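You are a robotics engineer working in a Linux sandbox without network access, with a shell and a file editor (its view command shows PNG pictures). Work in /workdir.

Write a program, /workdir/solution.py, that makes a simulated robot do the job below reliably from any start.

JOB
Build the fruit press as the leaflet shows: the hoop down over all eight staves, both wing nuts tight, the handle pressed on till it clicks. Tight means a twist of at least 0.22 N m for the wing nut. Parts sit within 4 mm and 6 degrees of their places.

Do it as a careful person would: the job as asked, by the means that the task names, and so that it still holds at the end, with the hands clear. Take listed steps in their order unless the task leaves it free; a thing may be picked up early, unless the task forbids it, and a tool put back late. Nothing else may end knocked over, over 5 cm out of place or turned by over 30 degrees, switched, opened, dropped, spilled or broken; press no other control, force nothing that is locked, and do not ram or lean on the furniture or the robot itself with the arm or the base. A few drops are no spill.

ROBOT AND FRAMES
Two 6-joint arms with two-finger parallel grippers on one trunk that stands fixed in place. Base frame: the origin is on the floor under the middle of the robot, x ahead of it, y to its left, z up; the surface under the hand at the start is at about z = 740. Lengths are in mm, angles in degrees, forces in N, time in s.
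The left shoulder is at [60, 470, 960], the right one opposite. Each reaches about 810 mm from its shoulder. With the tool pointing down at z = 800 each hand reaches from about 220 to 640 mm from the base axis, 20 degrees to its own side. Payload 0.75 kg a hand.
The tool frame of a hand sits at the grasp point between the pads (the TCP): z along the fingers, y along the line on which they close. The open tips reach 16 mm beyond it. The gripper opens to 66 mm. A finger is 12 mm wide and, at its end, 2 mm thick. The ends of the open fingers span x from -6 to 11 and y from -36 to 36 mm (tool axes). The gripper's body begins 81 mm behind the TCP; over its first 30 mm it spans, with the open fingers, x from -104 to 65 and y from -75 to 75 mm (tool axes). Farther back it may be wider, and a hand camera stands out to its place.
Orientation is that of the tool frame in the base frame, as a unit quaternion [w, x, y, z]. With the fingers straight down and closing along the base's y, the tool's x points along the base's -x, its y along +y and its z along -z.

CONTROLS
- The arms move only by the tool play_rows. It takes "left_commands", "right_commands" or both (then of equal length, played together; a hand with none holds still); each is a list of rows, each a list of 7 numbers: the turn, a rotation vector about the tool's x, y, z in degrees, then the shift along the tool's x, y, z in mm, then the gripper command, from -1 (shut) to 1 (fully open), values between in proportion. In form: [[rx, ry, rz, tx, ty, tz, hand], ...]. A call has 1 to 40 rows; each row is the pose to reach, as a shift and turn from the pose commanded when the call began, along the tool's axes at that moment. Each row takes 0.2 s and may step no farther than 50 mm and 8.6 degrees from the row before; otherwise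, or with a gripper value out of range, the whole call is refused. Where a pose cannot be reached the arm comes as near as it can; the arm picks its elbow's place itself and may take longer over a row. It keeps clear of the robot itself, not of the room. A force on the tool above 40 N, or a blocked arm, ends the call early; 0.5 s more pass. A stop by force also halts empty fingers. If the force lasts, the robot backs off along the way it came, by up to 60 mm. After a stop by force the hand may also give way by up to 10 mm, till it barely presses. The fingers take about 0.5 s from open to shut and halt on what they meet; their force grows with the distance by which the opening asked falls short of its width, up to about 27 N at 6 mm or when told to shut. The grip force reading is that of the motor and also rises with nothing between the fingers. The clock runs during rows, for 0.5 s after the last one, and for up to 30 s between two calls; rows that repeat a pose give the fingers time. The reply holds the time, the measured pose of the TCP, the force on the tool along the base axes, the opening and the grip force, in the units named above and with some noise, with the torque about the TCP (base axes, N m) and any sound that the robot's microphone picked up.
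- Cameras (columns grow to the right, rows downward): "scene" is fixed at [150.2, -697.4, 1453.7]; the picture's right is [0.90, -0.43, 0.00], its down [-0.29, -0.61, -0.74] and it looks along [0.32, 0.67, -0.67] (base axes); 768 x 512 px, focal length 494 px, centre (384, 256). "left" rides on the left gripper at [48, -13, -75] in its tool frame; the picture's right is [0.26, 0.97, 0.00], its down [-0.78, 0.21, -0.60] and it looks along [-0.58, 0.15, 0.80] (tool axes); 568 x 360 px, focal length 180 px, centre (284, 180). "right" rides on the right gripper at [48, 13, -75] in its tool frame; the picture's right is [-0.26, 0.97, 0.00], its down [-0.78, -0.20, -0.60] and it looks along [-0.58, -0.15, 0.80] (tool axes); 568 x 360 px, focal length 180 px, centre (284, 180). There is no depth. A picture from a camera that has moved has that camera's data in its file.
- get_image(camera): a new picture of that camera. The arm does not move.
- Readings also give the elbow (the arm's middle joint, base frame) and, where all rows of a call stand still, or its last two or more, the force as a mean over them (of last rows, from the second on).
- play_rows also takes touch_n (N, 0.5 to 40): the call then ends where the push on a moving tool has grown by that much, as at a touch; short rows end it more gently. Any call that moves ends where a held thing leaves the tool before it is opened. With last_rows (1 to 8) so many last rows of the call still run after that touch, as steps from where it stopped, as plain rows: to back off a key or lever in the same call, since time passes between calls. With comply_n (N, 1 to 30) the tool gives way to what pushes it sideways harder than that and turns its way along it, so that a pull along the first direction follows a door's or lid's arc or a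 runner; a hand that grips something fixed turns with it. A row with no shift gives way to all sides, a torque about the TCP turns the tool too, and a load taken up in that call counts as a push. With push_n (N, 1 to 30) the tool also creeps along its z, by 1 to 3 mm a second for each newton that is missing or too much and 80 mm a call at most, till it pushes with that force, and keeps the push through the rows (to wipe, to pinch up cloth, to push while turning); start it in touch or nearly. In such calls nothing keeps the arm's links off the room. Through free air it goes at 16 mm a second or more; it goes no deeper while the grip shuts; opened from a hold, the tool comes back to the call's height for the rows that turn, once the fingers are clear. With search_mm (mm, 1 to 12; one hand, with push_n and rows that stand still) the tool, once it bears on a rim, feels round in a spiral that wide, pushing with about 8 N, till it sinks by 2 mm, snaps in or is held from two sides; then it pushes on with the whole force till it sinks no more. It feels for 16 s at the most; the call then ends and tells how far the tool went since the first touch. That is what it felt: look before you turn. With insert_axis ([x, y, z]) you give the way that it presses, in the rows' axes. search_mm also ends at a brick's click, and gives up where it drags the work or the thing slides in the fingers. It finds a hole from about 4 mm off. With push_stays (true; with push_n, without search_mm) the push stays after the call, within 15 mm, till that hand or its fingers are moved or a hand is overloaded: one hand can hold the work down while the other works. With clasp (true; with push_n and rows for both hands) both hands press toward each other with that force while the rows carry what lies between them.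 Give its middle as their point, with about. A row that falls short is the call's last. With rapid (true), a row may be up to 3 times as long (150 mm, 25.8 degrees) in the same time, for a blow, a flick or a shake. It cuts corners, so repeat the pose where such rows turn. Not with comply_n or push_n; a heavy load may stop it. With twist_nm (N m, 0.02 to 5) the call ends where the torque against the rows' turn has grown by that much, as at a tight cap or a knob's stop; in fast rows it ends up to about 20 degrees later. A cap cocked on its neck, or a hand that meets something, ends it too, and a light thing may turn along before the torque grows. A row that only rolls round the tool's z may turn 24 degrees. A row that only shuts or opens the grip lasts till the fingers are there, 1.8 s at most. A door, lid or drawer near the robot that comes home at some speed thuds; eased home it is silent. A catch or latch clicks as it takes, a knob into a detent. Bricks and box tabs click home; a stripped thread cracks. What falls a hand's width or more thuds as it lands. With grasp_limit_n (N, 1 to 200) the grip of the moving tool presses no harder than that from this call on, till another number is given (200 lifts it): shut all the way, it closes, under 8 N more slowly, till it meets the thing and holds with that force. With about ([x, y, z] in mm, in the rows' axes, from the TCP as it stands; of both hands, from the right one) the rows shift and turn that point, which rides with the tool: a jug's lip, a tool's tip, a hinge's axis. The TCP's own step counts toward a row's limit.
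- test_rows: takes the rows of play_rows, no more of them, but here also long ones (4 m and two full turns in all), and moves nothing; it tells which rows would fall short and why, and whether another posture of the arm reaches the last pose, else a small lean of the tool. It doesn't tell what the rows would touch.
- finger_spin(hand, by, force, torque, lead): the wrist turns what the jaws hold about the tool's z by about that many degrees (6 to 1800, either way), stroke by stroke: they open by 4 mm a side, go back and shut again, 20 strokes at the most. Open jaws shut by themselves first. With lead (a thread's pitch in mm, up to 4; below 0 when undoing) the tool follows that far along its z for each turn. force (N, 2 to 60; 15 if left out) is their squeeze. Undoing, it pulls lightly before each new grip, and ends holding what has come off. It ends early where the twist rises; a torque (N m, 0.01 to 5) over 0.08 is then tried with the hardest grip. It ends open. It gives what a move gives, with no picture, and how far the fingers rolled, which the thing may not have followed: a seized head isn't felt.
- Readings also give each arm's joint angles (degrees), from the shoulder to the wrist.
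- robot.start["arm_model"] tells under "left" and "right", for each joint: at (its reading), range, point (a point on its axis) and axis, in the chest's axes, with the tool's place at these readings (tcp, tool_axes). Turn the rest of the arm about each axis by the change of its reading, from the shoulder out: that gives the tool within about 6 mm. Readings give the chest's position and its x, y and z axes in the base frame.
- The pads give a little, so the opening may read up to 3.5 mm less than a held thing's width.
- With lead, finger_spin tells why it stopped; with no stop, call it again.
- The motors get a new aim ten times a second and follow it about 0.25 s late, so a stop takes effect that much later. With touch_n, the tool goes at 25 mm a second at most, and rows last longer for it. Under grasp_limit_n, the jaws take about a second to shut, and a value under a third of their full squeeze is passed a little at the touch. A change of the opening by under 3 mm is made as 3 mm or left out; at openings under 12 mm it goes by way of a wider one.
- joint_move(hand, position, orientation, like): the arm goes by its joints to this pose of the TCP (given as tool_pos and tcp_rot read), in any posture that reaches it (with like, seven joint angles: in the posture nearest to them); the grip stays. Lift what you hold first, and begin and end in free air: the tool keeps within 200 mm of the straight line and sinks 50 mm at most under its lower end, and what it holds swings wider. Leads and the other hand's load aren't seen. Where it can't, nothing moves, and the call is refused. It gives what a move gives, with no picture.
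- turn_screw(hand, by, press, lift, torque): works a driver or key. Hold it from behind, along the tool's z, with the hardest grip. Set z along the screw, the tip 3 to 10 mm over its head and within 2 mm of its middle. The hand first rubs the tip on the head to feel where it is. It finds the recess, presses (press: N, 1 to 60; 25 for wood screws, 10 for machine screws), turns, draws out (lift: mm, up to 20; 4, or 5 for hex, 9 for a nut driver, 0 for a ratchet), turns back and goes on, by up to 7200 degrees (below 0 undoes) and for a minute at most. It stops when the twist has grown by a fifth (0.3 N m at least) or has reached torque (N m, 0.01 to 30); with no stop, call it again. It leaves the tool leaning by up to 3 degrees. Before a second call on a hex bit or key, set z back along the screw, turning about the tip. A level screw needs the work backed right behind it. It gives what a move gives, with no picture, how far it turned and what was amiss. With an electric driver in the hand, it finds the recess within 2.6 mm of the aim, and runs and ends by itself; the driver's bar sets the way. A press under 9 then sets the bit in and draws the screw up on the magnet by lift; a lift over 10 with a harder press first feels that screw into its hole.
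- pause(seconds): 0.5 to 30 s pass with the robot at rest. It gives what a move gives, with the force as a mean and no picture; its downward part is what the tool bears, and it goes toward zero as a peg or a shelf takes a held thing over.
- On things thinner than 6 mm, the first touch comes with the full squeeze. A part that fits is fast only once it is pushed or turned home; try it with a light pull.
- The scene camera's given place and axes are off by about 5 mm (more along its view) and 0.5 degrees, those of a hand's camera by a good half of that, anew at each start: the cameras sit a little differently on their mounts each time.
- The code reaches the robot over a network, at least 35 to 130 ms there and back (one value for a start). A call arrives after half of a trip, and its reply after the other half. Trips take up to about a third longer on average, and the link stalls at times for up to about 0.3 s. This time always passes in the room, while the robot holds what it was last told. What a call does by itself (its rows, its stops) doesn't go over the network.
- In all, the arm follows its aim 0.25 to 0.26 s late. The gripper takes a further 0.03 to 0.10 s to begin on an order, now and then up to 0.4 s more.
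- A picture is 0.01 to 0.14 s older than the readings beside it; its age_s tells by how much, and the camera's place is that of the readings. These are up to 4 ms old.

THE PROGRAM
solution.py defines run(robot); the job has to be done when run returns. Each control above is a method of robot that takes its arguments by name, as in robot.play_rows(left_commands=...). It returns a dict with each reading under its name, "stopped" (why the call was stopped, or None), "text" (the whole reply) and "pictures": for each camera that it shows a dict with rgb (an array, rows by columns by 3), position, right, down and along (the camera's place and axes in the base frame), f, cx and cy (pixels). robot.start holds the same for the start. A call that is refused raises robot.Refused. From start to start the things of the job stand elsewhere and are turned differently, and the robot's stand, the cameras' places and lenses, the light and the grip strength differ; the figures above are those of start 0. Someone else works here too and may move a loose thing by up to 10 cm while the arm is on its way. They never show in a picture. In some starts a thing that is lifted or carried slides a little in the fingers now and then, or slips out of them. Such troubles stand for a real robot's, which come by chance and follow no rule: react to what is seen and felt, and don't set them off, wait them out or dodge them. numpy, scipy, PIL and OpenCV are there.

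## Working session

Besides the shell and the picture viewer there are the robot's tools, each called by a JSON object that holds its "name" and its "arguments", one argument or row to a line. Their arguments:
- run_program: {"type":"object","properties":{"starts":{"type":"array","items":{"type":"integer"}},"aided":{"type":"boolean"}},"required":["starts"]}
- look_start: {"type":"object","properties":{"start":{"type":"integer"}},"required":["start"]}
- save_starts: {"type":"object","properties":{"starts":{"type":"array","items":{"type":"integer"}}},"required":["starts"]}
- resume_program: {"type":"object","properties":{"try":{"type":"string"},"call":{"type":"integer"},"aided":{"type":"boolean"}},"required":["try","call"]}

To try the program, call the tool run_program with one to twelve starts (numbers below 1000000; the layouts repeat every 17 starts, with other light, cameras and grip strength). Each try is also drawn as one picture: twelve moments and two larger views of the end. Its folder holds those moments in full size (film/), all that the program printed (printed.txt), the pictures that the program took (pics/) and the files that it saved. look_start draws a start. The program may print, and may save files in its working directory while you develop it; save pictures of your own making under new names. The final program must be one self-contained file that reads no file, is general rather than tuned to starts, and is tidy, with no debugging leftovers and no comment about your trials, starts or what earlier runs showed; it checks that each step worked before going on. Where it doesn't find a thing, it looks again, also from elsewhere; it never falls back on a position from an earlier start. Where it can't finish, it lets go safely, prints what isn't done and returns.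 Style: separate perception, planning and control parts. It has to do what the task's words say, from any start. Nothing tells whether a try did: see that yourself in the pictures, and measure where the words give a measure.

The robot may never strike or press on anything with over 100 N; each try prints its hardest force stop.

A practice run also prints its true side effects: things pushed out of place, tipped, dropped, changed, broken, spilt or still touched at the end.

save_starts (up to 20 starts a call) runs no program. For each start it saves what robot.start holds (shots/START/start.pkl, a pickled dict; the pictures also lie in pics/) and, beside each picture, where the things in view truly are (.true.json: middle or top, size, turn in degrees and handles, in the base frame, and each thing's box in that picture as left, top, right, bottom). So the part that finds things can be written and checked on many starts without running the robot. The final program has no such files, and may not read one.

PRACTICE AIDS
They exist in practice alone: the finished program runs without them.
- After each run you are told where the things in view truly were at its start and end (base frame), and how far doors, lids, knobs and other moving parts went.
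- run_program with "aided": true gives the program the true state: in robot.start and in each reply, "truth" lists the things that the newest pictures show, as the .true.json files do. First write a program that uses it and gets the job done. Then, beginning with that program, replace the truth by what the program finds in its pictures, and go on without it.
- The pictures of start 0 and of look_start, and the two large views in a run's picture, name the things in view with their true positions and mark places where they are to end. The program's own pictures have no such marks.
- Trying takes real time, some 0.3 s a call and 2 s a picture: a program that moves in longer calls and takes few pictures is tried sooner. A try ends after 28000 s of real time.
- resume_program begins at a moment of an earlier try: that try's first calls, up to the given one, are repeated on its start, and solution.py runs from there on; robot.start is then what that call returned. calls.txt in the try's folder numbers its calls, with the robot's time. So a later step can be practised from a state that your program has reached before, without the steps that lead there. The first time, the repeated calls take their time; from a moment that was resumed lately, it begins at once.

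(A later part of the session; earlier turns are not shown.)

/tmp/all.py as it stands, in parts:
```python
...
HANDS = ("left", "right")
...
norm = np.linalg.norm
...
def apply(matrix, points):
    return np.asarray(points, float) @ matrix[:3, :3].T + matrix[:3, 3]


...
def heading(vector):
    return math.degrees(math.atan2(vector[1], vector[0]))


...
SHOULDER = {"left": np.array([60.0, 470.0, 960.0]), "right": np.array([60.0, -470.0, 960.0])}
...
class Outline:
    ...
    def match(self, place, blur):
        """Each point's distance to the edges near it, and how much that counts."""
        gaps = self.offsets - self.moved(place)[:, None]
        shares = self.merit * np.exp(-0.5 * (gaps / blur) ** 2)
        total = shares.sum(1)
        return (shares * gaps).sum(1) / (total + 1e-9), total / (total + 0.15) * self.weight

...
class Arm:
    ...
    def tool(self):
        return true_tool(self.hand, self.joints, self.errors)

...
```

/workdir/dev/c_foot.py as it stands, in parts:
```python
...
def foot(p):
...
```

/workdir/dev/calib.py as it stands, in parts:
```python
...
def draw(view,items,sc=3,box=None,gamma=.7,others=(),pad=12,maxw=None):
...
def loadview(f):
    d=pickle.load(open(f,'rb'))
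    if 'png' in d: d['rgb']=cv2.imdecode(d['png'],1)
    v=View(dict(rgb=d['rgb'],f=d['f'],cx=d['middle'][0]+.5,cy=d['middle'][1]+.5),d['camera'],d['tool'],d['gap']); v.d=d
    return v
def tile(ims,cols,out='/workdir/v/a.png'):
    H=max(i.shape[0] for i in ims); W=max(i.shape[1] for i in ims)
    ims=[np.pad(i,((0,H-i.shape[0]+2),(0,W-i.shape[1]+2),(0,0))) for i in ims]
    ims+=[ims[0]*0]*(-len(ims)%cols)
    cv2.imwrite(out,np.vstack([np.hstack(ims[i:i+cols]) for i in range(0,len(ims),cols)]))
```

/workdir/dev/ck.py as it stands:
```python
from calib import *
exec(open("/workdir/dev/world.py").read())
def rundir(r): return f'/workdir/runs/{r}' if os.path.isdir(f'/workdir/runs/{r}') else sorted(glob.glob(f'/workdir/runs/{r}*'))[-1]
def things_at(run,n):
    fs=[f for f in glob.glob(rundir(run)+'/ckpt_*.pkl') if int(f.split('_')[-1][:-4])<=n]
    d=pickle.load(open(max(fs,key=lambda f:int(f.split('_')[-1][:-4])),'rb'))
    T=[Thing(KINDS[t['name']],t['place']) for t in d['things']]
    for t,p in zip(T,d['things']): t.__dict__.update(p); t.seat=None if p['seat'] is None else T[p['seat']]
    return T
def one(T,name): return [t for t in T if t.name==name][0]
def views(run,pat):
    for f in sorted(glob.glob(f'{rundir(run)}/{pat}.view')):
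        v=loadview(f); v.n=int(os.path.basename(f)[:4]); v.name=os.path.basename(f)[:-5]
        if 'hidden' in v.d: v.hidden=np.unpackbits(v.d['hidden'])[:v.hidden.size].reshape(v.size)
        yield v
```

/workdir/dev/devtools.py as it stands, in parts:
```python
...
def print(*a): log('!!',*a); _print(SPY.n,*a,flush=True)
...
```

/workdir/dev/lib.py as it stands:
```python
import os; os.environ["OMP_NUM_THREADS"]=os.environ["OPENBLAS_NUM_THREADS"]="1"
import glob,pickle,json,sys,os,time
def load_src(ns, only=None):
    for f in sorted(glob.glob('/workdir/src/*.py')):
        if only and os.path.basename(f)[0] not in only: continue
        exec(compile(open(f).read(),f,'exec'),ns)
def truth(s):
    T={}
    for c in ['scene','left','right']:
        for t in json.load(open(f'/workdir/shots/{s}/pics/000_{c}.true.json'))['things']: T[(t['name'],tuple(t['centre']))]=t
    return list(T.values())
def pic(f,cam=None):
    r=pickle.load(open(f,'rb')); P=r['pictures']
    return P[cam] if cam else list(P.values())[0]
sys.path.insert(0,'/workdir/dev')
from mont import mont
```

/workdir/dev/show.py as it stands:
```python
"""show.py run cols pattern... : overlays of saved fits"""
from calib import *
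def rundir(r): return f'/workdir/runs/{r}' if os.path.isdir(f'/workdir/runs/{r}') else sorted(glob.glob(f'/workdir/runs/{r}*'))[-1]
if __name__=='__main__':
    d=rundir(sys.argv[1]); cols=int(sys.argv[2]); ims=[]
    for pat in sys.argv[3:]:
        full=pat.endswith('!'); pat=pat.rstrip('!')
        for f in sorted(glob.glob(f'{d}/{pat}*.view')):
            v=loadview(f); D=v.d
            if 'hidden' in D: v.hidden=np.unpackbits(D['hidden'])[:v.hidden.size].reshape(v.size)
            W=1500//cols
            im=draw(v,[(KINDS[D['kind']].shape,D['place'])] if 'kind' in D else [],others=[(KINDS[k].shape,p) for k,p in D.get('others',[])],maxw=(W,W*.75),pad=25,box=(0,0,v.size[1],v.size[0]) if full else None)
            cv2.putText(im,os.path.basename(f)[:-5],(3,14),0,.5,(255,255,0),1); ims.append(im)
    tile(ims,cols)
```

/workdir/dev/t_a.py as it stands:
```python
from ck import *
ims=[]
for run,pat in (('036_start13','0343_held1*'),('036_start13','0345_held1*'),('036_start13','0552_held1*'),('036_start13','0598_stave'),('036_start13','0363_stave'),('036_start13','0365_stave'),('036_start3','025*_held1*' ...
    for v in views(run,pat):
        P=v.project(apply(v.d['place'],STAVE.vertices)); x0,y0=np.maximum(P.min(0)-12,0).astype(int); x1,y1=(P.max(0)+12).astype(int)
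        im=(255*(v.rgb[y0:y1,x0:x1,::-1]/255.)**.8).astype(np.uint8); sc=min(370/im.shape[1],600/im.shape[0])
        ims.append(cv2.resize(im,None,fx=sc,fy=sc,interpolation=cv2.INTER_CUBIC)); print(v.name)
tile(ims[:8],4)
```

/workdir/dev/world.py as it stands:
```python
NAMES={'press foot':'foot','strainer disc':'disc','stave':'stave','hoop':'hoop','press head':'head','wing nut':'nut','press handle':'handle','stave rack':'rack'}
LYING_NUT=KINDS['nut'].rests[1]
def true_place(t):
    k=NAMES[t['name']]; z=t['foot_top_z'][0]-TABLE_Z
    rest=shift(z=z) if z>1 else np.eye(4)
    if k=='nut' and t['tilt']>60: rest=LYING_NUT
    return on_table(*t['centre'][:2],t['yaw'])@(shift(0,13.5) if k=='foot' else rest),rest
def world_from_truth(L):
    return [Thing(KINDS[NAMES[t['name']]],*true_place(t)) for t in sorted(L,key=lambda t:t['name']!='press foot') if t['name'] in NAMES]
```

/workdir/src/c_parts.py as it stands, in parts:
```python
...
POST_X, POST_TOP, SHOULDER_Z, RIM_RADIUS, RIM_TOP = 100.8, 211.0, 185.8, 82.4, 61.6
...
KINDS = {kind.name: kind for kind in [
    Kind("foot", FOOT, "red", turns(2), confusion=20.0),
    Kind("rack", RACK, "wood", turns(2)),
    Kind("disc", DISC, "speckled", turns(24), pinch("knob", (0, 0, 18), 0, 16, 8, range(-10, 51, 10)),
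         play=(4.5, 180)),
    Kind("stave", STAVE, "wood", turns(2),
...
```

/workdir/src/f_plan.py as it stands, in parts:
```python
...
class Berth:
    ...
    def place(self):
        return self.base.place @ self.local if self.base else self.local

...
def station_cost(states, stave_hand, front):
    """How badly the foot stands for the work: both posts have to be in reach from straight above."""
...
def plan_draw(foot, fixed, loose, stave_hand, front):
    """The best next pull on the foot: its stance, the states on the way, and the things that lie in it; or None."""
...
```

```bash
cd /workdir/runs; grep "!!\|== \|=====\|find " 041_start32/log.txt | awk '$1<520 || $1>880' | cut -c1-220 | head -90
```

```text
0 ===== STEP find_parts
27 find foot 12 (array([ 595. , -116.4,  845.5]), 65, 0, [([586.0, -103.0, 845.0], -113.0, 0)])
27 find foot 12 (array([ 602.9, -107.3,  845.5]), 67, 0, [([586.0, -103.0, 845.0], -113.0, 0)])
27 find rack 12 (array([439.9, 173.9, 753. ]), 96, 0, [([439.0, 172.0, 753.0], -84.0, 0)])
27 find head 12 (array([ 566.9, -434. ,  800.5]), 54, 0, [([559.0, -432.0, 800.0], -127.0, 0)])
27 find hoop 12 (array([ 342.9, -410.8,  749. ]), 1, 0, [([339.0, -408.0, 749.0], -119.0, 0)])
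27 find handle 12 (array([386.9, 362.5, 751.5]), 107, 0, [([386.0, 359.0, 751.0], 107.0, 0)])
27 find nut 12 (array([383.9,  17.6, 749.1]), -8, 90, [([384.0, 18.0, 749.0], -8.0, 90)])
27 find nut 12 (array([ 330.4, -134.4,  749.1]), -121, 90, [([326.0, -132.0, 749.0], -123.0, 90)])
27 find disc 12 (array([ 375. , -232.3,  753. ]), 0, 0, [([376.0, -228.0, 753.0], -89.0, 0)])
27 ===== STEP lay_out_nuts
27 == GRASP nut right tips 65 0.0 cost 0.92 open 65 [383.9  17.6 749.1]
43 == LEAVE None cost 10.34 open 65 [320.  30. 740.]
62 == LEFT nut [321.9  23.5 751. ] 31 [([320.0, 25.0, 751.0], -150.0, 0)] foot [([586.0, -103.0, 845.0], -113.0, 0)]
62 == GRASP nut left tips 0 0.0 cost 0.0 open 65 [321.9  23.5 751. ]
75 !! Trying again: stopped in row 4 (left hand): the held thing left the tool; the commanded pose is now the measured one.
76 !! Trying again: stopped in row 1 (left hand): the held thing left the tool; the commanded pose is now the measured one.
85 == GRASP nut left tips -5 0.0 cost 0.01 open 65 [323.2  22.3 751. ]
100 == LEAVE None cost 3.2 open 65 [530. 345. 740.]
116 == LEFT nut [531.4 344.4 751. ] -105 [([531.0, 341.0, 751.0], -105.0, 0)] foot [([586.0, -103.0, 845.0], -113.0, 0)]
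116 == GRASP nut right tips -45 0.0 cost 1.86 open 65 [ 330.4 -134.4  749.1]
134 == LEAVE None cost 2.94 open 65 [ 485. -315.  740.]
155 == LEFT nut [ 482.1 -314.3  751. ] -70 [([480.0, -311.0, 751.0], -70.0, 0)] foot [([586.0, -103.0, 845.0], -113.0, 0)]
155 ===== STEP draw_foot
155 == GRASP disc right knob 0 0.0 cost 2.53 open 23 [ 375.  -232.3  753. ]
169 == LEAVE None cost 8.43 open 23 [ 410. -555.  740.]
185 == LEFT disc [ 407.8 -552.7  753. ] -14 [([407.0, -549.0, 753.0], -104.0, 0)] foot [([586.0, -103.0, 845.0], -113.0, 0)]
185 == GRASP foot right rim 20 0.0 cost 7.69 open 13 [ 602.4 -108.   845.5]
270 == LEFT foot [ 395.5 -159.3  845.5] 96 [([379.0, -160.0, 845.0], -85.0, 0)] foot [([379.0, -160.0, 845.0], -85.0, 0)]
270 == GRASP foot right rim 30 0.0 cost 9.46 open 13 [ 395.5 -159.3  845.5]
327 == LEFT foot [393.8 -71.  845.5] 73 [([377.0, -65.0, 845.0], -107.0, 0)] foot [([377.0, -65.0, 845.0], -107.0, 0)]
327 == GRASP foot left rim -10 0.0 cost 5.04 open 13 [393.8 -71.  845.5]
353 == LEFT foot [372.9 -43.6 845.5] 75 [([360.0, -38.0, 845.0], -105.0, 0)] foot [([360.0, -38.0, 845.0], -105.0, 0)]
353 == GRASP foot right rim 0 0.0 cost 3.92 open 13 [372.9 -43.6 845.5]
374 == LEFT foot [375.4 -44.6 845.5] 75 [([360.0, -38.0, 845.0], -105.0, 0)] foot [([360.0, -38.0, 845.0], -105.0, 0)]
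374 == GRASP foot right rim 0 0.0 cost 3.92 open 13 [375.4 -44.6 845.5]
393 == LEFT foot [375.4 -44.6 845.5] 75 [([361.0, -38.0, 845.0], -105.0, 0)] foot [([361.0, -38.0, 845.0], -105.0, 0)]
393 == GRASP foot right rim 0 0.0 cost 3.92 open 13 [375.4 -44.6 845.5]
414 == LEFT foot [376.9 -43.8 845.5] 76 [([362.0, -38.0, 845.0], -104.0, 0)] foot [([362.0, -38.0, 845.0], -104.0, 0)]
414 == GRASP foot right rim -10 0.0 cost 4.08 open 13 [376.9 -43.8 845.5]
423 !! Trying again: the fingers do not get round the foot.
425 == GRASP foot right rim -10 0.0 cost 4.09 open 13 [377.  -41.7 847.5]
433 !! Trying again: the fingers do not get round the foot.
435 == GRASP foot right rim -10 0.0 cost 4.09 open 13 [377.1 -41.7 847.5]
443 !! Trying again: the fingers do not get round the foot.
445 == GRASP foot right rim -10 0.0 cost 4.09 open 13 [377.  -41.8 847.6]
474 == LEFT foot [372.8 -44.7 845.5] 78 [([357.0, -41.0, 845.0], -102.0, 0)] foot [([357.0, -41.0, 845.0], -102.0, 0)]
474 ===== STEP fit_disc
474 == GRASP disc right knob 0 0.0 cost 2.6 open 23 [ 407.8 -552.7  753. ]
489 == LEAVE foot cost 2.57 open 23 [372.8 -44.7 789.8]
512 == LEFT disc [372.8 -46.  804.5] 48 [([371.0, -43.0, 803.0], -43.0, 0)] foot [([357.0, -41.0, 845.0], -102.0, 0)]
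512 ===== STEP fit_staves
512 == GRASP stave left edges 35 0.0 cost 0.91 open 58 [518.2 146.9 801.5]
895 == LEAVE foot cost 1.26 open 39 [374.1 -45.5 877.4]
921 == LEFT head [373.7 -46.7 937.7] -102 [([371.0, -43.0, 935.0], -102.0, 0)] foot [([357.0, -41.0, 845.0], -102.0, 0)]
921 ===== STEP fit_nuts
921 !! Stopped, because the nut cannot be brought to its place. Not done: the wing nuts, the handle.
```

```bash
cd /workdir/runs; awk '$1>=340 && $1<=393' 041_start32/log.txt | grep -v "track " | cut -c1-200; cd ../dev; cat > /tmp/a.py <<'E'
from ck import *
T=things_at('041_start32',353); foot=one(T,'foot'); rack=one(T,'rack')
for t in T:
    if t.name!='stave': print(t.name,t.centre,round(heading(t.place[:2,0])))
fixed=[rack]+[t for t in T if t.name=='stave']
p=plan_draw(foot,fixed,[t for t in T if t not in fixed+[foot]],'left',240)
print(p[0].hand,p[0].tool[:3,3],p[1],p[2]); print(station_cost(p[1],'left',240))
for x in (POST_X,-POST_X):
    q=apply(foot.place,(x,0,POST_TOP)); print(q,[norm((q-SHOULDER[h])[:2]) for h in HANDS])
E
PYTHONPATH=. python3 /tmp/a.py
```

```text
341   grip 0 5.3
342   haul [-5.9  8.1  0. ] [ 16.3 -25.6   0.2] [349.2  14.7 794.1]
344   haul [-4.6  7.7 -0.1] [ 13.8 -24.2   0.2] [342.7  23.6 794. ]
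346   haul [-4.   7.7 -0.4] [ 14.6 -24.    0.2] [337.9  30.6 794.1]
348   haul [0. 0. 0.] [ 3.5 -3.5  4.1] [338.1  30.5 794.2]
350   grip 13 13.3
351   step to [334.4  29.3 815.8] miss [ 1.1  1.6 -0.4] F [ 0.9 -1.7 -2.7] gap 13.3
352   step to [329.   27.4 848.3] miss [-0.5  0.7  0.3] F [ 1.5 -0.6 -2.6] gap 13.3
353 == LEFT foot [372.9 -43.6 845.5] 75 [([360.0, -38.0, 845.0], -105.0, 0)] foot [([360.0, -38.0, 845.0], -105.0, 0)]
353 checkpoint
353 == GRASP foot right rim 0 0.0 cost 3.92 open 13 [372.9 -43.6 845.5]
357   step to [ 423.2 -111.2  818.7] miss [-0.7  1.9  1.5] F [-1.1 -1.4  1.2] gap 12.8
359   step to [ 422.9 -111.5  803.8] miss [0.8 1.8 1.4] F [0.2 1.  2. ] gap 12.8
360   step to [ 422.9 -111.5  803.8] miss [0.6 1.4 0.5] F [1.8 1.5 1.6] gap 12.8
361   step to [ 422.9 -111.5  800.5] miss [-0.8 -1.1 -1.6] F [-1.9 -1.6  1.9] gap 12.8
362   step to [ 422.9 -111.5  797.1] miss [-0.  -0.2  0.3] F [ 0.4 -0.4  1.7] gap 12.8
363   step to [ 422.9 -111.5  793.8] miss [0.6 0.2 1.1] F [0.5 1.1 1.3] gap 12.8
364   step to [ 422.9 -111.5  793.8] miss [0.6 0.5 0.2] F [0.2 1.3 1.8] gap 12.8
366   grip 0 5.3
367   haul [7.  7.1 0. ] [-17.6 -19.7   3.6] [ 428.8 -105.3  793. ]
369   haul [0. 0. 0.] [-0.5 -0.2  4.3] [ 429.  -105.3  793.1]
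371   grip 13 13.0
372   step to [ 429.9 -105.9  815.5] miss [-0.4 -0.4 -0.8] F [-0.5 -0.1 -2.4] gap 13.0
373   step to [ 429.5 -106.   848.5] miss [ 0.2 -0.5  0.4] F [ 0.6  0.5 -3.8] gap 13.0
374 == LEFT foot [375.4 -44.6 845.5] 75 [([360.0, -38.0, 845.0], -105.0, 0)] foot [([360.0, -38.0, 845.0], -105.0, 0)]
374 checkpoint
374 == GRASP foot right rim 0 0.0 cost 3.92 open 13 [375.4 -44.6 845.5]
377   step to [ 423.  -111.6  818.8] miss [-0.2  1.2  2.2] F [1.1 1.2 1.6] gap 13.0
379   step to [ 422.7 -111.7  804. ] miss [0.5 1.9 0.3] F [0.  1.  2.1] gap 13.0
380   step to [ 422.7 -111.7  800.7] miss [-0.9  0.4 -0.2] F [-0.5  0.7  1.2] gap 13.0
381   step to [ 422.7 -111.7  797.4] miss [-1.6 -0.4 -1.1] F [-2.2 -1.5  1.2] gap 13.0
382   step to [ 422.7 -111.6  794. ] miss [-1.1  0.2 -0.1] F [-2.6 -3.2  0.7] gap 13.0
383   step to [ 422.7 -111.6  794. ] miss [-1.1  0.1 -0.5] F [-4.8 -3.9  1.9] gap 13.0
385   grip 0 5.3
386   haul [7.9 6.2 0. ] [-19.2 -18.3   2.6] [ 429.9 -104.4  792.1]
388   haul [0. 0. 0.] [-4.3 -4.2  0.3] [ 429.8 -104.5  792.2]
390   grip 13 13.0
391   step to [ 431.4 -105.1  814.5] miss [-0.7 -1.1 -1.4] F [-1.  -0.5 -1.3] gap 13.0
392   step to [ 431.  -105.2  847.5] miss [ 0.6 -0.5 -0.2] F [ 0.3  0.2 -2.6] gap 13.0
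393 == LEFT foot [375.4 -44.6 845.5] 75 [([361.0, -38.0, 845.0], -105.0, 0)] foot [([361.0, -38.0, 845.0], -105.0, 0)]
393 checkpoint
393 == GRASP foot right rim 0 0.0 cost 3.92 open 13 [375.4 -44.6 845.5]Traceback (most recent call last):
  File "/tmp/a.py", line 1, in <module>
    from ck import *
  File "/workdir/dev/ck.py", line 1, in <module>
    from calib import *
  File "/workdir/dev/calib.py", line 1, in <module>
    from lib import *
  File "/workdir/dev/lib.py", line 16, in <module>
    from mont import mont
  File "/workdir/dev/mont.py", line 1, in <module>
    import sys,pickle,cv2,numpy as np,glob,os
ModuleNotFoundError: No module named 'cv2'
```

```bash
cd /workdir/dev; echo $PYTHONPATH; which python3; cp /tmp/a.py t_a.py; python3 t_a.py
```

```text
/bin/python3
foot [372.91 -43.6  845.5 ] 75
rack [439.94 173.88 753.  ] 96
head [ 566.95 -433.97  800.5 ] 54
hoop [ 342.94 -410.8   749.  ] 1
handle [386.87 362.47 751.5 ] 107
nut [531.39 344.44 751.  ] -105
nut [ 482.13 -314.27  751.  ] -70
disc [ 407.84 -552.71  753.  ] -14
right [321.56  21.03 807.91] [[372.91 -43.6   75.09]
 [367.73 -46.57  77.9 ]
 [362.42 -49.4   80.69]
 [356.98 -52.1   83.47]
 [351.37 -54.67  86.23]] []
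[7.36 6.01 5.03 4.37 4.21]
[398.84  53.81 951.  ] [np.float64(536.6842090205661), np.float64(623.8518350884981)]
[ 346.97 -141.    951.  ] [np.float64(675.038256690154), np.float64(436.5675110239193)]
```

```bash
cd /workdir/runs; grep -H "left the tool\|thud\|slid" 04[01]_*/log.txt | cut -c1-200 | head -20; echo; grep -h "!!" 04[01]_*/log.txt | sed 's/^[0-9]* //' | cut -c1-110 | sort | uniq -c | sort -rn; for r in 041_*; do echo $r $(grep -c "== GRASP" $r/log.txt) $(grep -c "NOT IN" $r/log.txt) $(tail -1 $r/log.txt); done
```

```text
040_start10/log.txt:1059    # play_rows ['stopped in row 1 (left hand): the held thing left the tool; the commanded pose is now the measured one'] {}
040_start10/log.txt:1065    # play_rows ['stopped in row 4 (left hand): the held thing left the tool; the commanded pose is now the measured one'] {}
040_start10/log.txt:1219    # play_rows ['stopped in row 4 (right hand): the held thing left the tool; the commanded pose is now the measured one'] {}
040_start13/log.txt:172    # play_rows ['stopped in row 2 (right hand): the held thing left the tool; the commanded pose is now the measured one'] {}
040_start13/log.txt:1064    # play_rows ['stopped in row 4 (right hand): the held thing left the tool; the commanded pose is now the measured one'] {}
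040_start2/log.txt:823    # play_rows ['stopped in row 4 (left hand): the held thing left the tool; the commanded pose is now the measured one'] {}
040_start2/log.txt:978    # play_rows ['stopped in row 4 (right hand): the held thing left the tool; the commanded pose is now the measured one'] {}
040_start6/log.txt:1099    # play_rows ['stopped in row 4 (right hand): the held thing left the tool; the commanded pose is now the measured one'] {}
040_start9/log.txt:1144    # play_rows ['stopped in row 4 (right hand): the held thing left the tool; the commanded pose is now the measured one'] {}
041_start17/log.txt:862    # play_rows ['stopped in row 4 (left hand): the held thing left the tool; the commanded pose is now the measured one'] {}
041_start17/log.txt:1024    # play_rows ['stopped in row 3 (right hand): the held thing left the tool; the commanded pose is now the measured one'] {}
041_start18/log.txt:943    # play_rows ['stopped in row 9 (right hand): the held thing left the tool; the commanded pose is now the measured one'] {}
041_start18/log.txt:997    # play_rows ['stopped in row 4 (right hand): the held thing left the tool; the commanded pose is now the measured one'] {}
041_start20/log.txt:985    # play_rows ['stopped in row 4 (right hand): the held thing left the tool; the commanded pose is now the measured one'] {}
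041_start21/log.txt:1000    # play_rows ['stopped in row 4 (left hand): the held thing left the tool; the commanded pose is now the measured one'] {}
041_start21/log.txt:1163    # play_rows ['stopped in row 4 (right hand): the held thing left the tool; the commanded pose is now the measured one'] {}
041_start22/log.txt:291    # play_rows ['stopped in row 2 (left hand): the held thing left the tool; the commanded pose is now the measured one'] {}
041_start25/log.txt:938    # play_rows ['stopped in row 4 (right hand): the held thing left the tool; the commanded pose is now the measured one'] {}
041_start25/log.txt:1090    # play_rows ['stopped in row 3 (left hand): the held thing left the tool; the commanded pose is now the measured one'] {}
041_start29/log.txt:906    # play_rows ['stopped in row 4 (left hand): the held thing left the tool; the commanded pose is now the measured one'] {}

     22 !! Trying again: the nut lies otherwise than it seemed.
     13 !! The press is built.
      8 !! Trying again: the nut is not where it was.
      4 !! Trying again: the fingers do not get round the foot.
      4 !! Trying again: the fingers did not get the nut.
      3 !! Stopped, because the nut cannot be brought to its place. Not done: the wing nuts, the handle.
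      2 !! Trying again: the hoop does not go in.
      2 !! Trying again: the disc is not where it was.
      1 !! Trying again: the stave does not sit as it should.
      1 !! Trying again: the hoop is not where it was.
      1 !! Trying again: the handle does not go in.
      1 !! Trying again: the foot is not where it was.
      1 !! Trying again: the arm fell short of a pose.
      1 !! Trying again: stopped in row 4 (left hand): the held thing left the tool; the commanded pose is now the mea
      1 !! Trying again: stopped in row 1 (left hand): the held thing left the tool; the commanded pose is now the mea
      1 !! Stopped, because there is no place for the handle. Not done: the handle.
      1 !! Stopped, because the stave is nowhere to be seen. Not done: the staves, the hoop, the head, the wing nuts, 
      1 !! Stopped, because the nut could not be put in its place. Not done: laying out the nuts, drawing the foot nea
041_start17 20 4 1178 cpu 280.54
041_start18 20 0 1062 cpu 213.16
041_start20 21 4 1117 cpu 182.57
041_start21 27 2 1257 cpu 327.14
041_start22 16 0 654 cpu 161.7
041_start24 19 0 804 cpu 422.12
041_start25 25 8 1238 cpu 248.15
041_start28 21 5 1164 cpu 194.71
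041_start29 22 7 1205 cpu 232.28
041_start31 24 6 1272 cpu 271.06
041_start32 27 0 922 cpu 235.64
041_start33 19 2 1039 cpu 185.44
```

```bash
cd /workdir/runs; grep -h "^[0-9]* held" 041_*/log.txt | python3 -c "
import sys,re,numpy as np,collections
R=collections.defaultdict(list)
for l in sys.stdin:
    m=re.match(r'(\d+) held (\w+) ([\d.]+) (\d+) slack ([\d.]+) lips moved \[(.*?)\] \[(.*?)\]',l)
    R[m[2],m[5]].append((float(m[3]),np.linalg.norm([float(x) for x in m[6].split()]),np.linalg.norm([float(x) for x in m[7].split()])))
for k in sorted(R):
    a=np.array(R[k]); print(k,len(a),'support',np.percentile(a[:,0],[0,5,50]).round(2),'moved',np.percentile(a[:,1],[50,90,97,100]).round(1),'turn',np.percentile(a[:,2],[50,90,97,100]).round(1))
"
```

```text
('disc', '0.12') 59 support [0.64 0.72 0.79] moved [0.1 0.7 0.9 1.2] turn [0.1 0.3 2.  3. ]
('disc', '1') 44 support [0.6  0.66 0.75] moved [0.5 1.4 1.6 1.8] turn [0.7 1.2 1.8 2.8]
('handle', '0.12') 100 support [0.31 0.41 0.49] moved [0.1 0.4 0.7 2.4] turn [0.1 0.2 2.6 5.4]
('handle', '1') 68 support [0.42 0.45 0.52] moved [ 0.7  4.2  5.6 18.7] turn [1.4 5.1 6.3 9.9]
('head', '0.12') 33 support [0.65 0.67 0.7 ] moved [0.1 0.5 0.7 1.1] turn [0.2 0.6 0.8 1.3]
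('head', '1') 22 support [0.67 0.68 0.74] moved [0.3 1.8 2.8 3.7] turn [0.2 0.7 0.8 0.8]
('hoop', '0.12') 36 support [0.42 0.53 0.61] moved [0.1 0.3 0.4 0.7] turn [0.1 0.4 0.5 0.5]
('hoop', '1') 24 support [0.57 0.58 0.66] moved [0.9 3.4 4.3 4.4] turn [0.7 1.4 2.  3. ]
('nut', '0.12') 129 support [0.6  0.67 0.74] moved [0.  0.1 0.3 3.6] turn [ 0.1  0.2  0.3 14.6]
('nut', '1') 106 support [0.62 0.68 0.74] moved [0.7 2.  2.7 4.5] turn [ 0.8  2.2  3.4 10.1]
('stave', '0.12') 321 support [0.38 0.63 0.76] moved [ 0.2  0.7  1.8 14.9] turn [ 0.1  0.4  1.1 12.1]
('stave', '1') 214 support [0.54 0.69 0.78] moved [ 1.1  2.6  4.7 11.1] turn [0.7 1.5 2.4 6.2]
```

```bash
cd /workdir/runs; grep -n -B6 -A12 "left the tool" 041_start22/log.txt | cut -c1-190 | head -50; echo ......; grep -B12 -A8 "left the tool" 041_start32/log.txt | cut -c1-190 | head -40; echo ....;  grep -B4 -A6 "left the tool" 041_start17/log.txt | cut -c1-190 | head -14
```

```text
279-285   haul [-3.6  7.9 -4.4] [ 15.4 -28.4   4.9] [372.2 -48.4 800.4]
280-286 track foot 0.65 735 moved [ 0.2 -0.9 -3. ] [ 0.4 -0.   0.6]
281-287   haul [-3.6  8.1 -5. ] [ 15.7 -28.2   6.8] [369.1 -42.8 802. ]
282-288 track foot 0.65 743 moved [-1.  -0.8 -1.4] [-0.1  0.  -0. ]
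283-289   haul [-3.9  8.9 -5. ] [ 13.9 -28.4   8.5] [365.5 -36.6 803.8]
284-290 track foot 0.63 756 moved [-1.1 -1.1 -1.6] [-0.1  0.  -0.3]
285:291    # play_rows ['stopped in row 2 (left hand): the held thing left the tool; the commanded pose is now the measured one'] {}
286-292   haul [0. 0. 0.] [ 2.4 -3.7 -2.2] [352.3  -1.4 771.6]
287-294   grip 16 16.1
288-295   step to [348.7   0.3 799.6] miss [ 4.8 -5.1 14.4] F [ 3.1 -5.9 -2.3] gap 16.1
289-296   step to [340.9   7.7 830.8] miss [ 1.3 -1.7  5.9] F [ 2.7 -6.6 -1.6] gap 16.1
290-297 track foot 0.67 1049 moved [-1.8  2.5 -0.5] [0.  0.2 0.1]
291-297 == LEFT foot [ 386.9 -114.5  845.5] 86 [([372.0, -117.0, 845.0], -94.0, 0)] foot [([372.0, -117.0, 845.0], -94.0, 0)]
292-297 checkpoint
293-297 == GRASP foot right rim -10 0.0 cost 5.01 open 13 [ 386.9 -114.5  845.5]
294-301 track foot 0.7 860 moved [ 1.3 -2.5  1.8] [0.  0.4 0.2]
295-302   step to [ 439.9 -181.1  818.8] miss [0.4 1.9 1.2] F [0.8 1.1 2. ] gap 13.5
296-303 track foot 0.69 656 moved [-0.4 -0.6  0.8] [-0.  0. -0.]
297-304   step to [ 437.2 -183.3  804.8] miss [1.  1.  0.9] F [0.7 0.6 1.7] gap 13.5
......
62 == LEFT nut [321.9  23.5 751. ] 31 [([320.0, 25.0, 751.0], -150.0, 0)] foot [([586.0, -103.0, 845.0], -113.0, 0)]
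62 checkpoint
62 == GRASP nut left tips 0 0.0 cost 0.0 open 65 [321.9  23.5 751. ]
65 track nut 0.64 102 moved [-1.3  2.4  0.1] [ 0.   0.  -0.6]
66   step to [320.6  25.8 774.6] miss [ 0.9 -0.7  1.9] F [0.2 0.5 1.6] gap 66.0
67 track nut 0.74 122 moved [0.  0.5 1.1] [-0.  -0.   0.1]
68   step to [320.6  26.3 760.7] miss [ 0.7 -1.3  1.5] F [ 0.4 -0.6  1.2] gap 66.0
69   step to [320.6  26.3 757.4] miss [ 0.2  0.3 -0.3] F [-2.5  3.5  2.5] gap 66.0
70   step to [320.6  26.3 754.1] miss [-0.5  1.2 -1. ] F [-3.4  5.9  2. ] gap 66.0
71   step to [320.6  26.3 750.7] miss [-0.3  1.  -1. ] F [-3.9  5.4  1.8] gap 66.0
72   step to [320.6  26.3 750.7] miss [ 0.7 -0.6 -0.1] F [ 3.7 -5.6 -3.8] gap 66.0
74   grip 0 40.5
75    # play_rows ['stopped in row 4 (left hand): the held thing left the tool; the commanded pose is now the measured one'] {}
75 !! Trying again: stopped in row 4 (left hand): the held thing left the tool; the commanded pose is now the measured one.
76    # play_rows ['stopped in row 1 (left hand): the held thing left the tool; the commanded pose is now the measured one'] {}
76 !! Trying again: stopped in row 1 (left hand): the held thing left the tool; the commanded pose is now the measured one.
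78   step to [324.6  21.5 812.5] miss [ 2.8 -4.5 11.8] F [ 0.8  0.4 -2.2] gap 0.0
85 track nut 0.68 37 moved [  0.8  -1.5 -17.3] [ 0.7  0.4 -0.2]
85 track nut 0.64 36 moved [ -1.1  -2.6 -17.3] [ 0.6  0.6 -0.4]
85 track nut 0.66 31 moved [  0.4   1.2 -17.7] [ 0.9  0.4 -0.1]
85 track nut 0.68 37 moved [ 1.3 -1.2  0.5] [-0.1 -0.1 -0.5]
85 track nut 0.66 31 moved [0.8 1.5 0.3] [ 0.1 -0.1 -0.5]
85 track nut 0.64 36 moved [-0.7 -2.3  0.5] [-0.2  0.1 -0.7]
85 checkpoint
....
858   roll 52.58 50.89 T 0.4 F [-1.3 -0.2 -0.3] z [349.4  98.3 949.3]
859   roll 54.08 52.41 T 0.46 F [-2.6  3.5 -0.2] z [349.4  98.4 949.3]
860   roll 55.58 53.58 T 0.46 F [-0.3 -0.8  2.1] z [349.4  98.3 949.3]
861   roll 57.08 55.17 T 0.53 F [ 0.6 -1.7  3.7] z [349.5  98.3 949.3]
862    # play_rows ['stopped in row 4 (left hand): the held thing left the tool; the commanded pose is now the measured one'] {}
863   roll 43.08 43.46 T -0.08 F [ 0.6 -1.9  0.7] z [350.   98.4 949.3]
864   grip 66 65.5
866   step to [350.2 101.4 991.8] miss [-0.4  1.   7.9] F [ 0.  -1.  -3.3] gap 65.5
868 spun 0.68 [352.1  97.8 939.9] -58.29 [([353.0, 97.0, 950.0], 121.0, 0)]
868 track head 0.68 257 moved [0.9 1.  0.8] [-0.3 -0.1 -0.1]
868 checkpoint
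--
1020   roll 113.03 112.19 T 0.26 F [1.5 0.9 1.6] z [ 378.1 -103.4  950. ]
1021   roll 114.53 113.29 T 0.38 F [-1.4 -2.3  0. ] z [ 377.9 -103.5  950. ]
```

```bash
cd /workdir/runs; grep -h "NOT IN" 04[01]_*/log.txt | awk '{print $5}' | sort | uniq -c; for r in 041_* 040_start{2,6,9,10,13}; do echo "-- $r"; awk '/STEP fit_handle/{f=1} f' $r/log.txt | grep "== \|!!" | grep -v STEP | sed 's/foot \[.*//' | cut -c1-130 | awk '/NOT IN/{n++; s=s" "$6" "$7" "$8" "$9; next} {if(n) print "   notin",n,s; n=0; s=""; print}' | cut -c1-200; done
```

```text
      3 disc
     24 handle
      1 head
     13 hoop
      4 nut
      6 stave
-- 041_start17
1030 == GRASP handle left hub 40 0.0 cost 1.73 open 50 [329.7 182.9 751.5]
1045 == LEAVE head cost 3.01 open 50 [367.   -2.  984.3]
   notin 3  [[-0.5 -1.8 11.4]]  [[ 0.9 -0.2 11.2]] [[ 0.8 -1.8 11.3]]
1119 == LEFT handle [365.2  -1.4 995.8] -83 [([365.0, -2.0, 994.0], 95.0, 0)] 
1177 !! The press is built.
-- 041_start18
1003 == GRASP handle left hub 30 0.0 cost 0.46 open 50 [508.4 410.1 751.5]
1020 == LEAVE head cost 3.43 open 50 [363.1   7.4 983.4]
1044 == LEFT handle [363.5   9.2 996.2] -73 [([362.0, 6.0, 994.0], 110.0, 0)] 
1061 !! The press is built.
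-- 041_start20
991 == GRASP handle left hub 40 0.0 cost 0.87 open 50 [592.9 227.4 751.5]
1011 == LEAVE head cost 3.2 open 50 [356.6 -20.4 983.5]
   notin 4  [[ 0.7 -0.6 15.1]] [[ 0.1 -0.9 15.1]] [[-0.2 -2.2 15.1]]  [[ 2.5 0. 15.3]]
1101 == LEFT handle [357.4 -18.2 996.3] -88 [([351.0, -20.0, 994.0], 91.0, 0)] 
1116 !! The press is built.
-- 041_start21
1169 == GRASP handle left bar -35 45 cost 6.02 open 50 [669.2 118.9 751.5]
1184 == LEAVE None cost 25.75 open 50 [395. 450. 740.]
1200 == LEFT handle [395.9 449.4 751.5] -94 [([401.0, 442.0, 751.0], 86.0, 0)] 
1200 == GRASP handle left hub -20 0.0 cost 0.12 open 50 [395.9 449.4 751.5]
1214 == LEAVE head cost 3.63 open 50 [364.   -1.8 983.9]
1237 == LEFT handle [364.8  -3.2 996.1] 91 [([365.0, -3.0, 994.0], -90.0, 0)] 
1256 !! The press is built.
-- 041_start22
-- 041_start24
-- 041_start25
1096 == GRASP handle left hub 40 0.0 cost 3.53 open 50 [332.  164.  751.5]
1111 == LEAVE head cost 5.35 open 50 [361.  -18.2 984.7]
   notin 6  [[ 0.6 -0.2 15.3]] [[-1.2 -2.2 15.4]]  [[-1.3 -0.1 14.9]]  [[-1.6 -2.9 12. ]] [[ 1.4 -2.3 11.6]] [[ 1.4 -0.1 11.5]]
1213 !! Trying again: the handle does not go in.
1215 !! Stopped, because there is no place for the handle. Not done: the handle.
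-- 041_start28
1029 == GRASP handle left hub 30 0.0 cost 0.61 open 50 [546.1 348.8 751.5]
1043 == LEAVE head cost 5.01 open 50 [356.8 -18.6 986. ]
   notin 5  [[ 0.1 -2.8 16.4]] [[ 0.7 0.4 15.2]] [[-0.7 0.7 15.4]]  [[-0.7 -1.8 15.5]]  [[ 0.8 -2.9 14.8]]
1149 == LEFT handle [358.  -18.1 997.9] 133 [([358.0, -25.0, 994.0], -50.0, 0)] 
1163 !! The press is built.
-- 041_start29
1084 == GRASP handle left hub 40 0.0 cost 0.75 open 50 [551.2 315.9 751.5]
1099 == LEAVE head cost 3.28 open 50 [373.2 -32.5 985.2]
   notin 4  [[ 1.5 0. 15.4]] [[-0.8 -2.1 15.1]]  [[-1.5 -1.9 15.1]]  [[ 2.1 -0.4 15.9]]
1187 == LEFT handle [371.2 -29.9 997.2] -95 [([372.0, -28.0, 994.0], -96.0, 0)] 
1204 !! The press is built.
-- 041_start31
1147 == GRASP handle left bar 30 45 cost 1.71 open 50 [628.8 193.7 751.5]
1162 == LEAVE None cost 25.59 open 50 [470. 420. 740.]
1179 == LEFT handle [465.2 423.2 751.5] 48 [([464.0, 419.0, 751.0], -133.0, 0)] 
1179 == GRASP handle left hub 30 0.0 cost 0.6 open 50 [465.2 423.2 751.5]
1194 == LEAVE head cost 3.37 open 50 [377.2   1.2 983.7]
   notin 2  [[ 1.6 -0.7 16.7]] [[ 1.4 -0.9 15.8]]
1256 == LEFT handle [378.9   3.5 995. ] -84 [([378.0, -3.0, 994.0], 96.0, 0)] 
1271 !! The press is built.
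-- 041_start32
-- 041_start33
980 == GRASP handle left hub 30 0.0 cost 1.0 open 50 [373.3 352.2 751.5]
996 == LEAVE head cost 3.63 open 50 [356.    3.7 983.1]
1019 == LEFT handle [353.1   7.9 994.7] -68 [([352.0, 8.0, 994.0], -68.0, 0)] 
1038 !! The press is built.
-- 040_start2
984 == GRASP handle left hub -30 0.0 cost 0.26 open 50 [377.8 287.6 751.5]
1000 == LEAVE head cost 4.57 open 50 [351.7 -41.5 983.5]
1024 == LEFT handle [351.3 -43.2 995. ] 89 [([348.0, -43.0, 994.0], 89.0, 0)] 
1044 !! The press is built.
-- 040_start6
1105 == GRASP handle left hub 30 0.0 cost 2.46 open 50 [632.6 314.1 751.5]
1122 == LEAVE head cost 5.41 open 50 [359.5 -42.6 983.3]
1146 == LEFT handle [359.8 -40.  995.4] -79 [([359.0, -37.0, 994.0], 103.0, 0)] 
1162 !! The press is built.
-- 040_start9
1150 == GRASP handle left hub -20 0.0 cost 1.45 open 50 [570.7 271.6 751.5]
1166 == LEAVE head cost 5.41 open 50 [369.  -20.4 982.6]
1187 == LEFT handle [367.9 -19.4 995.1] 98 [([371.0, -21.0, 994.0], 99.0, 0)] 
1210 !! The press is built.
-- 040_start10
1225 == GRASP handle left hub -30 0.0 cost 0.25 open 50 [310.2 299.2 751.5]
1242 == LEAVE head cost 4.4 open 50 [351.1 -20.1 983.2]
1264 == LEFT handle [350.2 -20.9 995.7] 98 [([348.0, -16.0, 994.0], 99.0, 0)] 
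1281 !! The press is built.
-- 040_start13
1070 == GRASP handle left bar 40 0 cost 4.08 open 38 [741.8 227.6 751.5]
1085 == LEAVE head cost 12.59 open 38 [370.8 -17.  985.1]
1107 == LEFT handle [371.6 -14.5 997.2] -79 [([373.0, -17.0, 994.0], -79.0, 0)] 
1123 !! The press is built.
```

```bash
cd /workdir/dev; ls ../runs/041_start21 | grep -i "held_handle" | tail -6; ls ../runs/041_start20 | grep -i "held_handle" | head -8;  ls ../runs/040_start2 | grep -i "held_handle" | tail -6; ls ../runs/041_start33 | grep -i "held_handle" | tail -6; for r in 041_start21 040_start2 040_start9 040_start10 041_start20 041_start33; do echo $r; grep "held handle" ../runs/$r/log.txt | tail -5 | cut -c1-190; done
```

```text
1190_held_handle.view
1215_held_handle.view
1217_held_handle.view
1219_held_handle.view
1222_held_handle.view
1232_held_handle.view
1012_held_handle.view
1014_held_handle.view
1015_held_handle.view
1018_held_handle.view
1023_held_handle.view
1028_held_handle.view
1030_held_handle.view
1031_held_handle.view
1001_held_handle.view
1003_held_handle.view
1005_held_handle.view
1008_held_handle.view
1019_held_handle.view
0997_held_handle.view
0999_held_handle.view
1001_held_handle.view
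1003_held_handle.view
1014_held_handle.view
041_start21
1215 held handle 0.75 106 slack 1 lips moved [ 0.7  0.7 -0.7] [ 2.5 -0.   1.2] at [397.4 449.9 779.5] [([400.0, 444.0, 781.0], 86.0, 0)]
1217 held handle 0.76 110 slack 1 lips moved [-0.1 -0.2 -0.1] [ 1.3 -0.8  0.6] at [ 419.   455.9 1025.8] [([419.0, 452.0, 1024.0], -35.0, 2)]
1219 held handle 0.68 110 slack 0.12 lips moved [ 0.1  0.1 -0.3] [-0.1  0.1 -0.2] at [ 359.9    0.8 1031.2] [([360.0, 0.0, 1028.0], -90.0, 3)]
1222 held handle 0.68 110 slack 0.12 lips moved [ 0.   0.1 -0.1] [-0.   0.2 -0.1] at [ 362.9   -0.  1017.6] [([363.0, -1.0, 1014.0], -90.0, 3)]
1232 held handle 0.64 111 slack 0.12 lips moved [ 0.  0. -0.] [-0.   0.1 -0. ] at [364.   -2.  997.7] [([365.0, -3.0, 994.0], -90.0, 4)]
040_start2
1001 held handle 0.45 253 slack 1 lips moved [ 1.9  0.5 -0.4] [-1.2 -0.3  3. ] at [374.5 287.8 780.4] [([370.0, 285.0, 782.0], -114.0, 1)]
1003 held handle 0.54 259 slack 1 lips moved [-0.   0.2  0.7] [-2.3  0.6 -0.9] at [ 422.4  315.4 1024.2] [([418.0, 315.0, 1025.0], 127.0, 1)]
1005 held handle 0.49 264 slack 0.12 lips moved [ 0.2  0.1 -0.3] [-0.1  0.1  0.1] at [ 346.9  -44.8 1025.5] [([344.0, -45.0, 1025.0], 89.0, 3)]
1008 held handle 0.5 264 slack 0.12 lips moved [-0.   0.1 -0.3] [0.  0.1 0. ] at [ 348.2  -43.9 1017.5] [([345.0, -44.0, 1017.0], 90.0, 3)]
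1019 held handle 0.52 262 slack 0.12 lips moved [-0.   0.  -0.2] [0.  0.  0.1] at [350.6 -42.8 994.7] [([348.0, -43.0, 994.0], 90.0, 3)]
040_start9
1167 held handle 0.47 257 slack 1 lips moved [-0.3  1.1  0.2] [ 0.5 -0.8  0.2] at [563.9 267.9 782.7] [([568.0, 264.0, 781.0], 104.0, 0)]
1169 held handle 0.53 257 slack 1 lips moved [-0.1 -0.1  0.1] [0.6 0.1 0.5] at [ 466.8  315.5 1024.7] [([470.0, 313.0, 1023.0], 135.0, 2)]
1171 held handle 0.48 262 slack 0.12 lips moved [-0.1 -0.1 -0.3] [ 0.  -0.1  0.6] at [ 365.7  -22.  1024.3] [([368.0, -24.0, 1024.0], 98.0, 2)]
1173 held handle 0.51 264 slack 0.12 lips moved [-0.  -0.  -0.5] [ 0.  -0.5  0.2] at [ 367.3  -20.5 1017.5] [([370.0, -22.0, 1017.0], 99.0, 2)]
1182 held handle 0.5 263 slack 0.12 lips moved [-0.2  0.  -0. ] [-0.  -0.7  0.1] at [367.8 -19.5 994.4] [([371.0, -21.0, 994.0], 99.0, 1)]
040_start10
1243 held handle 0.55 239 slack 1 lips moved [-0.4  0.2  0.7] [-1.2  0.4 -0.8] at [311.6 298.2 781.1] [([307.0, 301.0, 782.0], -100.0, 0)]
1245 held handle 0.56 243 slack 1 lips moved [ 0.1  0.  -0.3] [-0.2 -0.3  0.6] at [ 420.8  322.6 1024.3] [([415.0, 326.0, 1025.0], 136.0, 3)]
1247 held handle 0.53 246 slack 0.12 lips moved [0.1 0.1 0.3] [-0.  -0.1 -0.2] at [ 350.8  -19.2 1027.9] [([348.0, -15.0, 1028.0], 99.0, 2)]
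1249 held handle 0.53 244 slack 0.12 lips moved [0.  0.  0.1] [-0.   0.  -0.1] at [ 350.8  -20.9 1021.1] [([348.0, -17.0, 1021.0], 99.0, 2)]
1259 held handle 0.53 244 slack 0.12 lips moved [0. 0. 0.] [-0.   0.1  0. ] at [350.4 -20.4 994.8] [([348.0, -17.0, 995.0], 99.0, 2)]
041_start20
1080 held handle 0.49 86 slack 1 lips moved [-3.7  1.2  4.1] [ 0.8 -3.6  2.4] at [ 363.2  -15.8 1030.7] [([356.0, -20.0, 1030.0], 90.0, 4)]
1082 held handle 0.44 85 slack 1 lips moved [ 0.5  0.4 -0.2] [-0.4  0.6 -0.8] at [ 351.8  -16.8 1027.7] [([345.0, -21.0, 1027.0], 92.0, 1)]
1083 held handle 0.46 88 slack 0.12 lips moved [-0.1  0.  -0.1] [-0.  -0.2  0. ] at [ 351.9  -16.8 1027.8] [([346.0, -21.0, 1027.0], 92.0, 1)]
1086 held handle 0.49 88 slack 0.12 lips moved [-0.1 -0.   0. ] [-0.  -0.2 -0. ] at [ 355.3  -16.  1016. ] [([349.0, -20.0, 1015.0], 91.0, 1)]
1094 held handle 0.48 87 slack 0.12 lips moved [-0.1 -0.   0.1] [-0.   0.1 -0.1] at [357.2 -15.  994.8] [([351.0, -20.0, 994.0], 92.0, 1)]
041_start33
997 held handle 0.66 100 slack 1 lips moved [-0.9  1.3 -0.2] [-0.3  0.7  0.7] at [373.5 349.9 783. ] [([369.0, 353.0, 781.0], 141.0, 0)]
999 held handle 0.65 99 slack 1 lips moved [-0.  -0.   0.2] [ 0.5 -0.4 -0.5] at [ 417.5   93.1 1025.7] [([416.0, 95.0, 1024.0], -57.0, 0)]
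1001 held handle 0.6 100 slack 0.12 lips moved [-0.1  0.   0. ] [0.  0.  0.1] at [ 353.5    3.1 1027.1] [([352.0, 4.0, 1026.0], -68.0, 0)]
1003 held handle 0.6 100 slack 0.12 lips moved [-0.1  0.   0.1] [-0.  0.  0.] at [ 352.4    5.2 1017.3] [([351.0, 7.0, 1016.0], -68.0, 0)]
1014 held handle 0.6 100 slack 0.12 lips moved [-0.   0.   0.1] [-0. -0.  0.] at [353.4   6.8 994.6] [([352.0, 8.0, 994.0], -68.0, 1)]
```

```bash
cd /workdir/dev; cat > show2.py <<'E'
"""show2.py cols run:pattern[!] ... : overlays of saved fits from several runs"""
from calib import *
from show import rundir
cols=int(sys.argv[1]); ims=[]
for a in sys.argv[2:]:
    r,pat=a.split(':'); d=rundir(r)
    full=pat.endswith('!'); pat=pat.rstrip('!')
    for f in sorted(glob.glob(f'{d}/{pat}*.view')):
        v=loadview(f); D=v.d
        if 'hidden' in D: v.hidden=np.unpackbits(D['hidden'])[:v.hidden.size].reshape(v.size)
        W=1500//cols
        im=draw(v,[(KINDS[D['kind']].shape,D['place'])] if 'kind' in D else [],others=[(KINDS[k].shape,p) for k,p in D.get('others',[])],maxw=(W,W*.75),pad=40,box=(0,0,v.size[1],v.size[0]) if full else None)
        cv2.putText(im,r+' '+os.path.basename(f)[:-5],(3,14),0,.5,(255,255,0),1); ims.append(im)
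tile(ims,cols)
E
python3 show2.py 3 041_start21:1222_held 040_start2:1008_held 040_start9:1173_held 041_start33:1003_held 041_start20:1018_held 041_start20:1014_held
```

```text
(no output)
```

View /workdir/dev/v/a.png

```text
The path /workdir/dev/v/a.png does not exist. Please provide a valid path.
```

View /workdir/v/a.png

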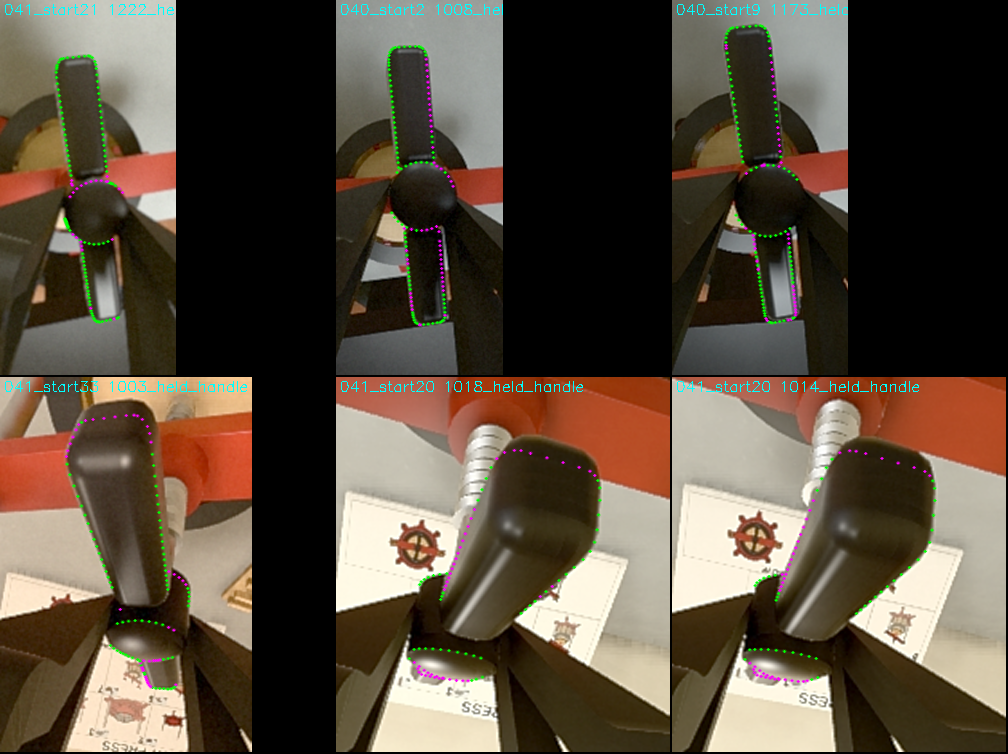

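```bash
cd /workdir/dev; awk '$1>=569 && $1<=615' ../runs/041_start22/log.txt | grep -v "step to" | cut -c1-200; python3 show2.py 3 '041_start22:0584_held' '041_start22:0586_held' '041_start22:0589_held' '041_start22:058[89]_foot!' '041_start22:059[0-9]_held' 
```

```text
569 track foot 0.55 873 moved [ 0.4 -0.2  0.3] [ 0.2  0.1 -0. ]
569 track stave 0.74 68 moved [-0.4  0.3 -1. ] [-0.8 -0.1  0.2]
569 == LEFT stave [359.   20.4 842.8] 9 [([357.0, 15.0, 840.0], 9.0, 0)] foot [([353.0, -41.0, 845.0], -81.0, 0)]
569 checkpoint
569 == GRASP stave left faces 40 0.0 cost 4.29 open 34 [592.9 164.8 802.3]
572 track rack 0.53 641 moved [ 1.7 -1.1  1.7] [-0.3 -0.2  0.3]
572 track stave 0.65 144 moved [-0.2 -2.1 -0.6] [ 0.3  0.1 -0. ]
574 track rack 0.55 611 moved [ 0.3 -0.3 -0. ] [ 0.2 -0.   0.2]
574 track stave 0.72 171 moved [ 0.8 -1.  -0.5] [-0.1 -0.2  2.6]
581   grip 0 8.8
584 == LEAVE foot cost 7.92 open 34 [335.9 -78.9 792.7]
585 held stave 0.79 141 slack 1 lips moved [ 2.1 -0.9 -2.4] [1.1 1.2 0.4] at [594.3 163.1 837.5] [([591.0, 158.0, 836.0], -96.0, 0)]
587 held stave 0.54 142 slack 1 lips moved [-0.5  0.2  0.8] [-0.2 -0.7  0. ] at [505.2  -0.3 880.3] [([501.0, -7.0, 878.0], -18.0, 1)]
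589 track foot 0.65 444 moved [ 5.3  2.4 -0.3] [ 0.2 -0.2  0.2]
589 held stave 0.68 127 slack 0.12 lips moved [14.5  0.6 -3.4] [-4.  10.1 -5.3] at [333.7 -73.2 870.5] [([331.0, -82.0, 875.0], -35.0, 0)]
591 track foot 0.74 299 moved [-2.5 -1.8 -0.1] [ 0.2  0.  -0.5]
591 held stave 0.7 107 slack 0.12 lips moved [-0.1  0.3 -0.2] [-0.   0.1  0.2] at [340.4 -75.7 866.2] [([337.0, -84.0, 872.0], -41.0, 10)]
599 track foot 0.71 304 moved [-0.8  0.2  0.2] [-0.1  0.   0.4]
599 held stave 0.69 89 slack 0.12 lips moved [-0.2  0.5 -0.1] [-0.1 -0.   0.3] at [338.1 -79.6 848.4] [([334.0, -88.0, 854.0], -42.0, 10)]
601   grip 34 33.8
604 track foot 0.58 490 moved [-0.   1.1 -0.5] [0.1 0.2 0.2]
604 track stave 0.47 127 moved [-10.8  -8.5  -8. ] [-1.7  3.6 -4.1]
606 track foot 0.6 1025 moved [-0.  -3.  -0.2] [-0.5  0.3 -0.3]
606 track stave 0.16 32 moved [-2.1 11.5 -9.3] [3.6 0.8 0.2]
608 track foot 0.63 738 moved [-0.8 -2.1  0.9] [-0.3 -0.3  0.1]
608 track stave 0.35 23 moved [ 37.7 -26.2   3.6] [-3.4 -3.4  8.3]
608 !! Trying again: the stave does not sit as it should.
```

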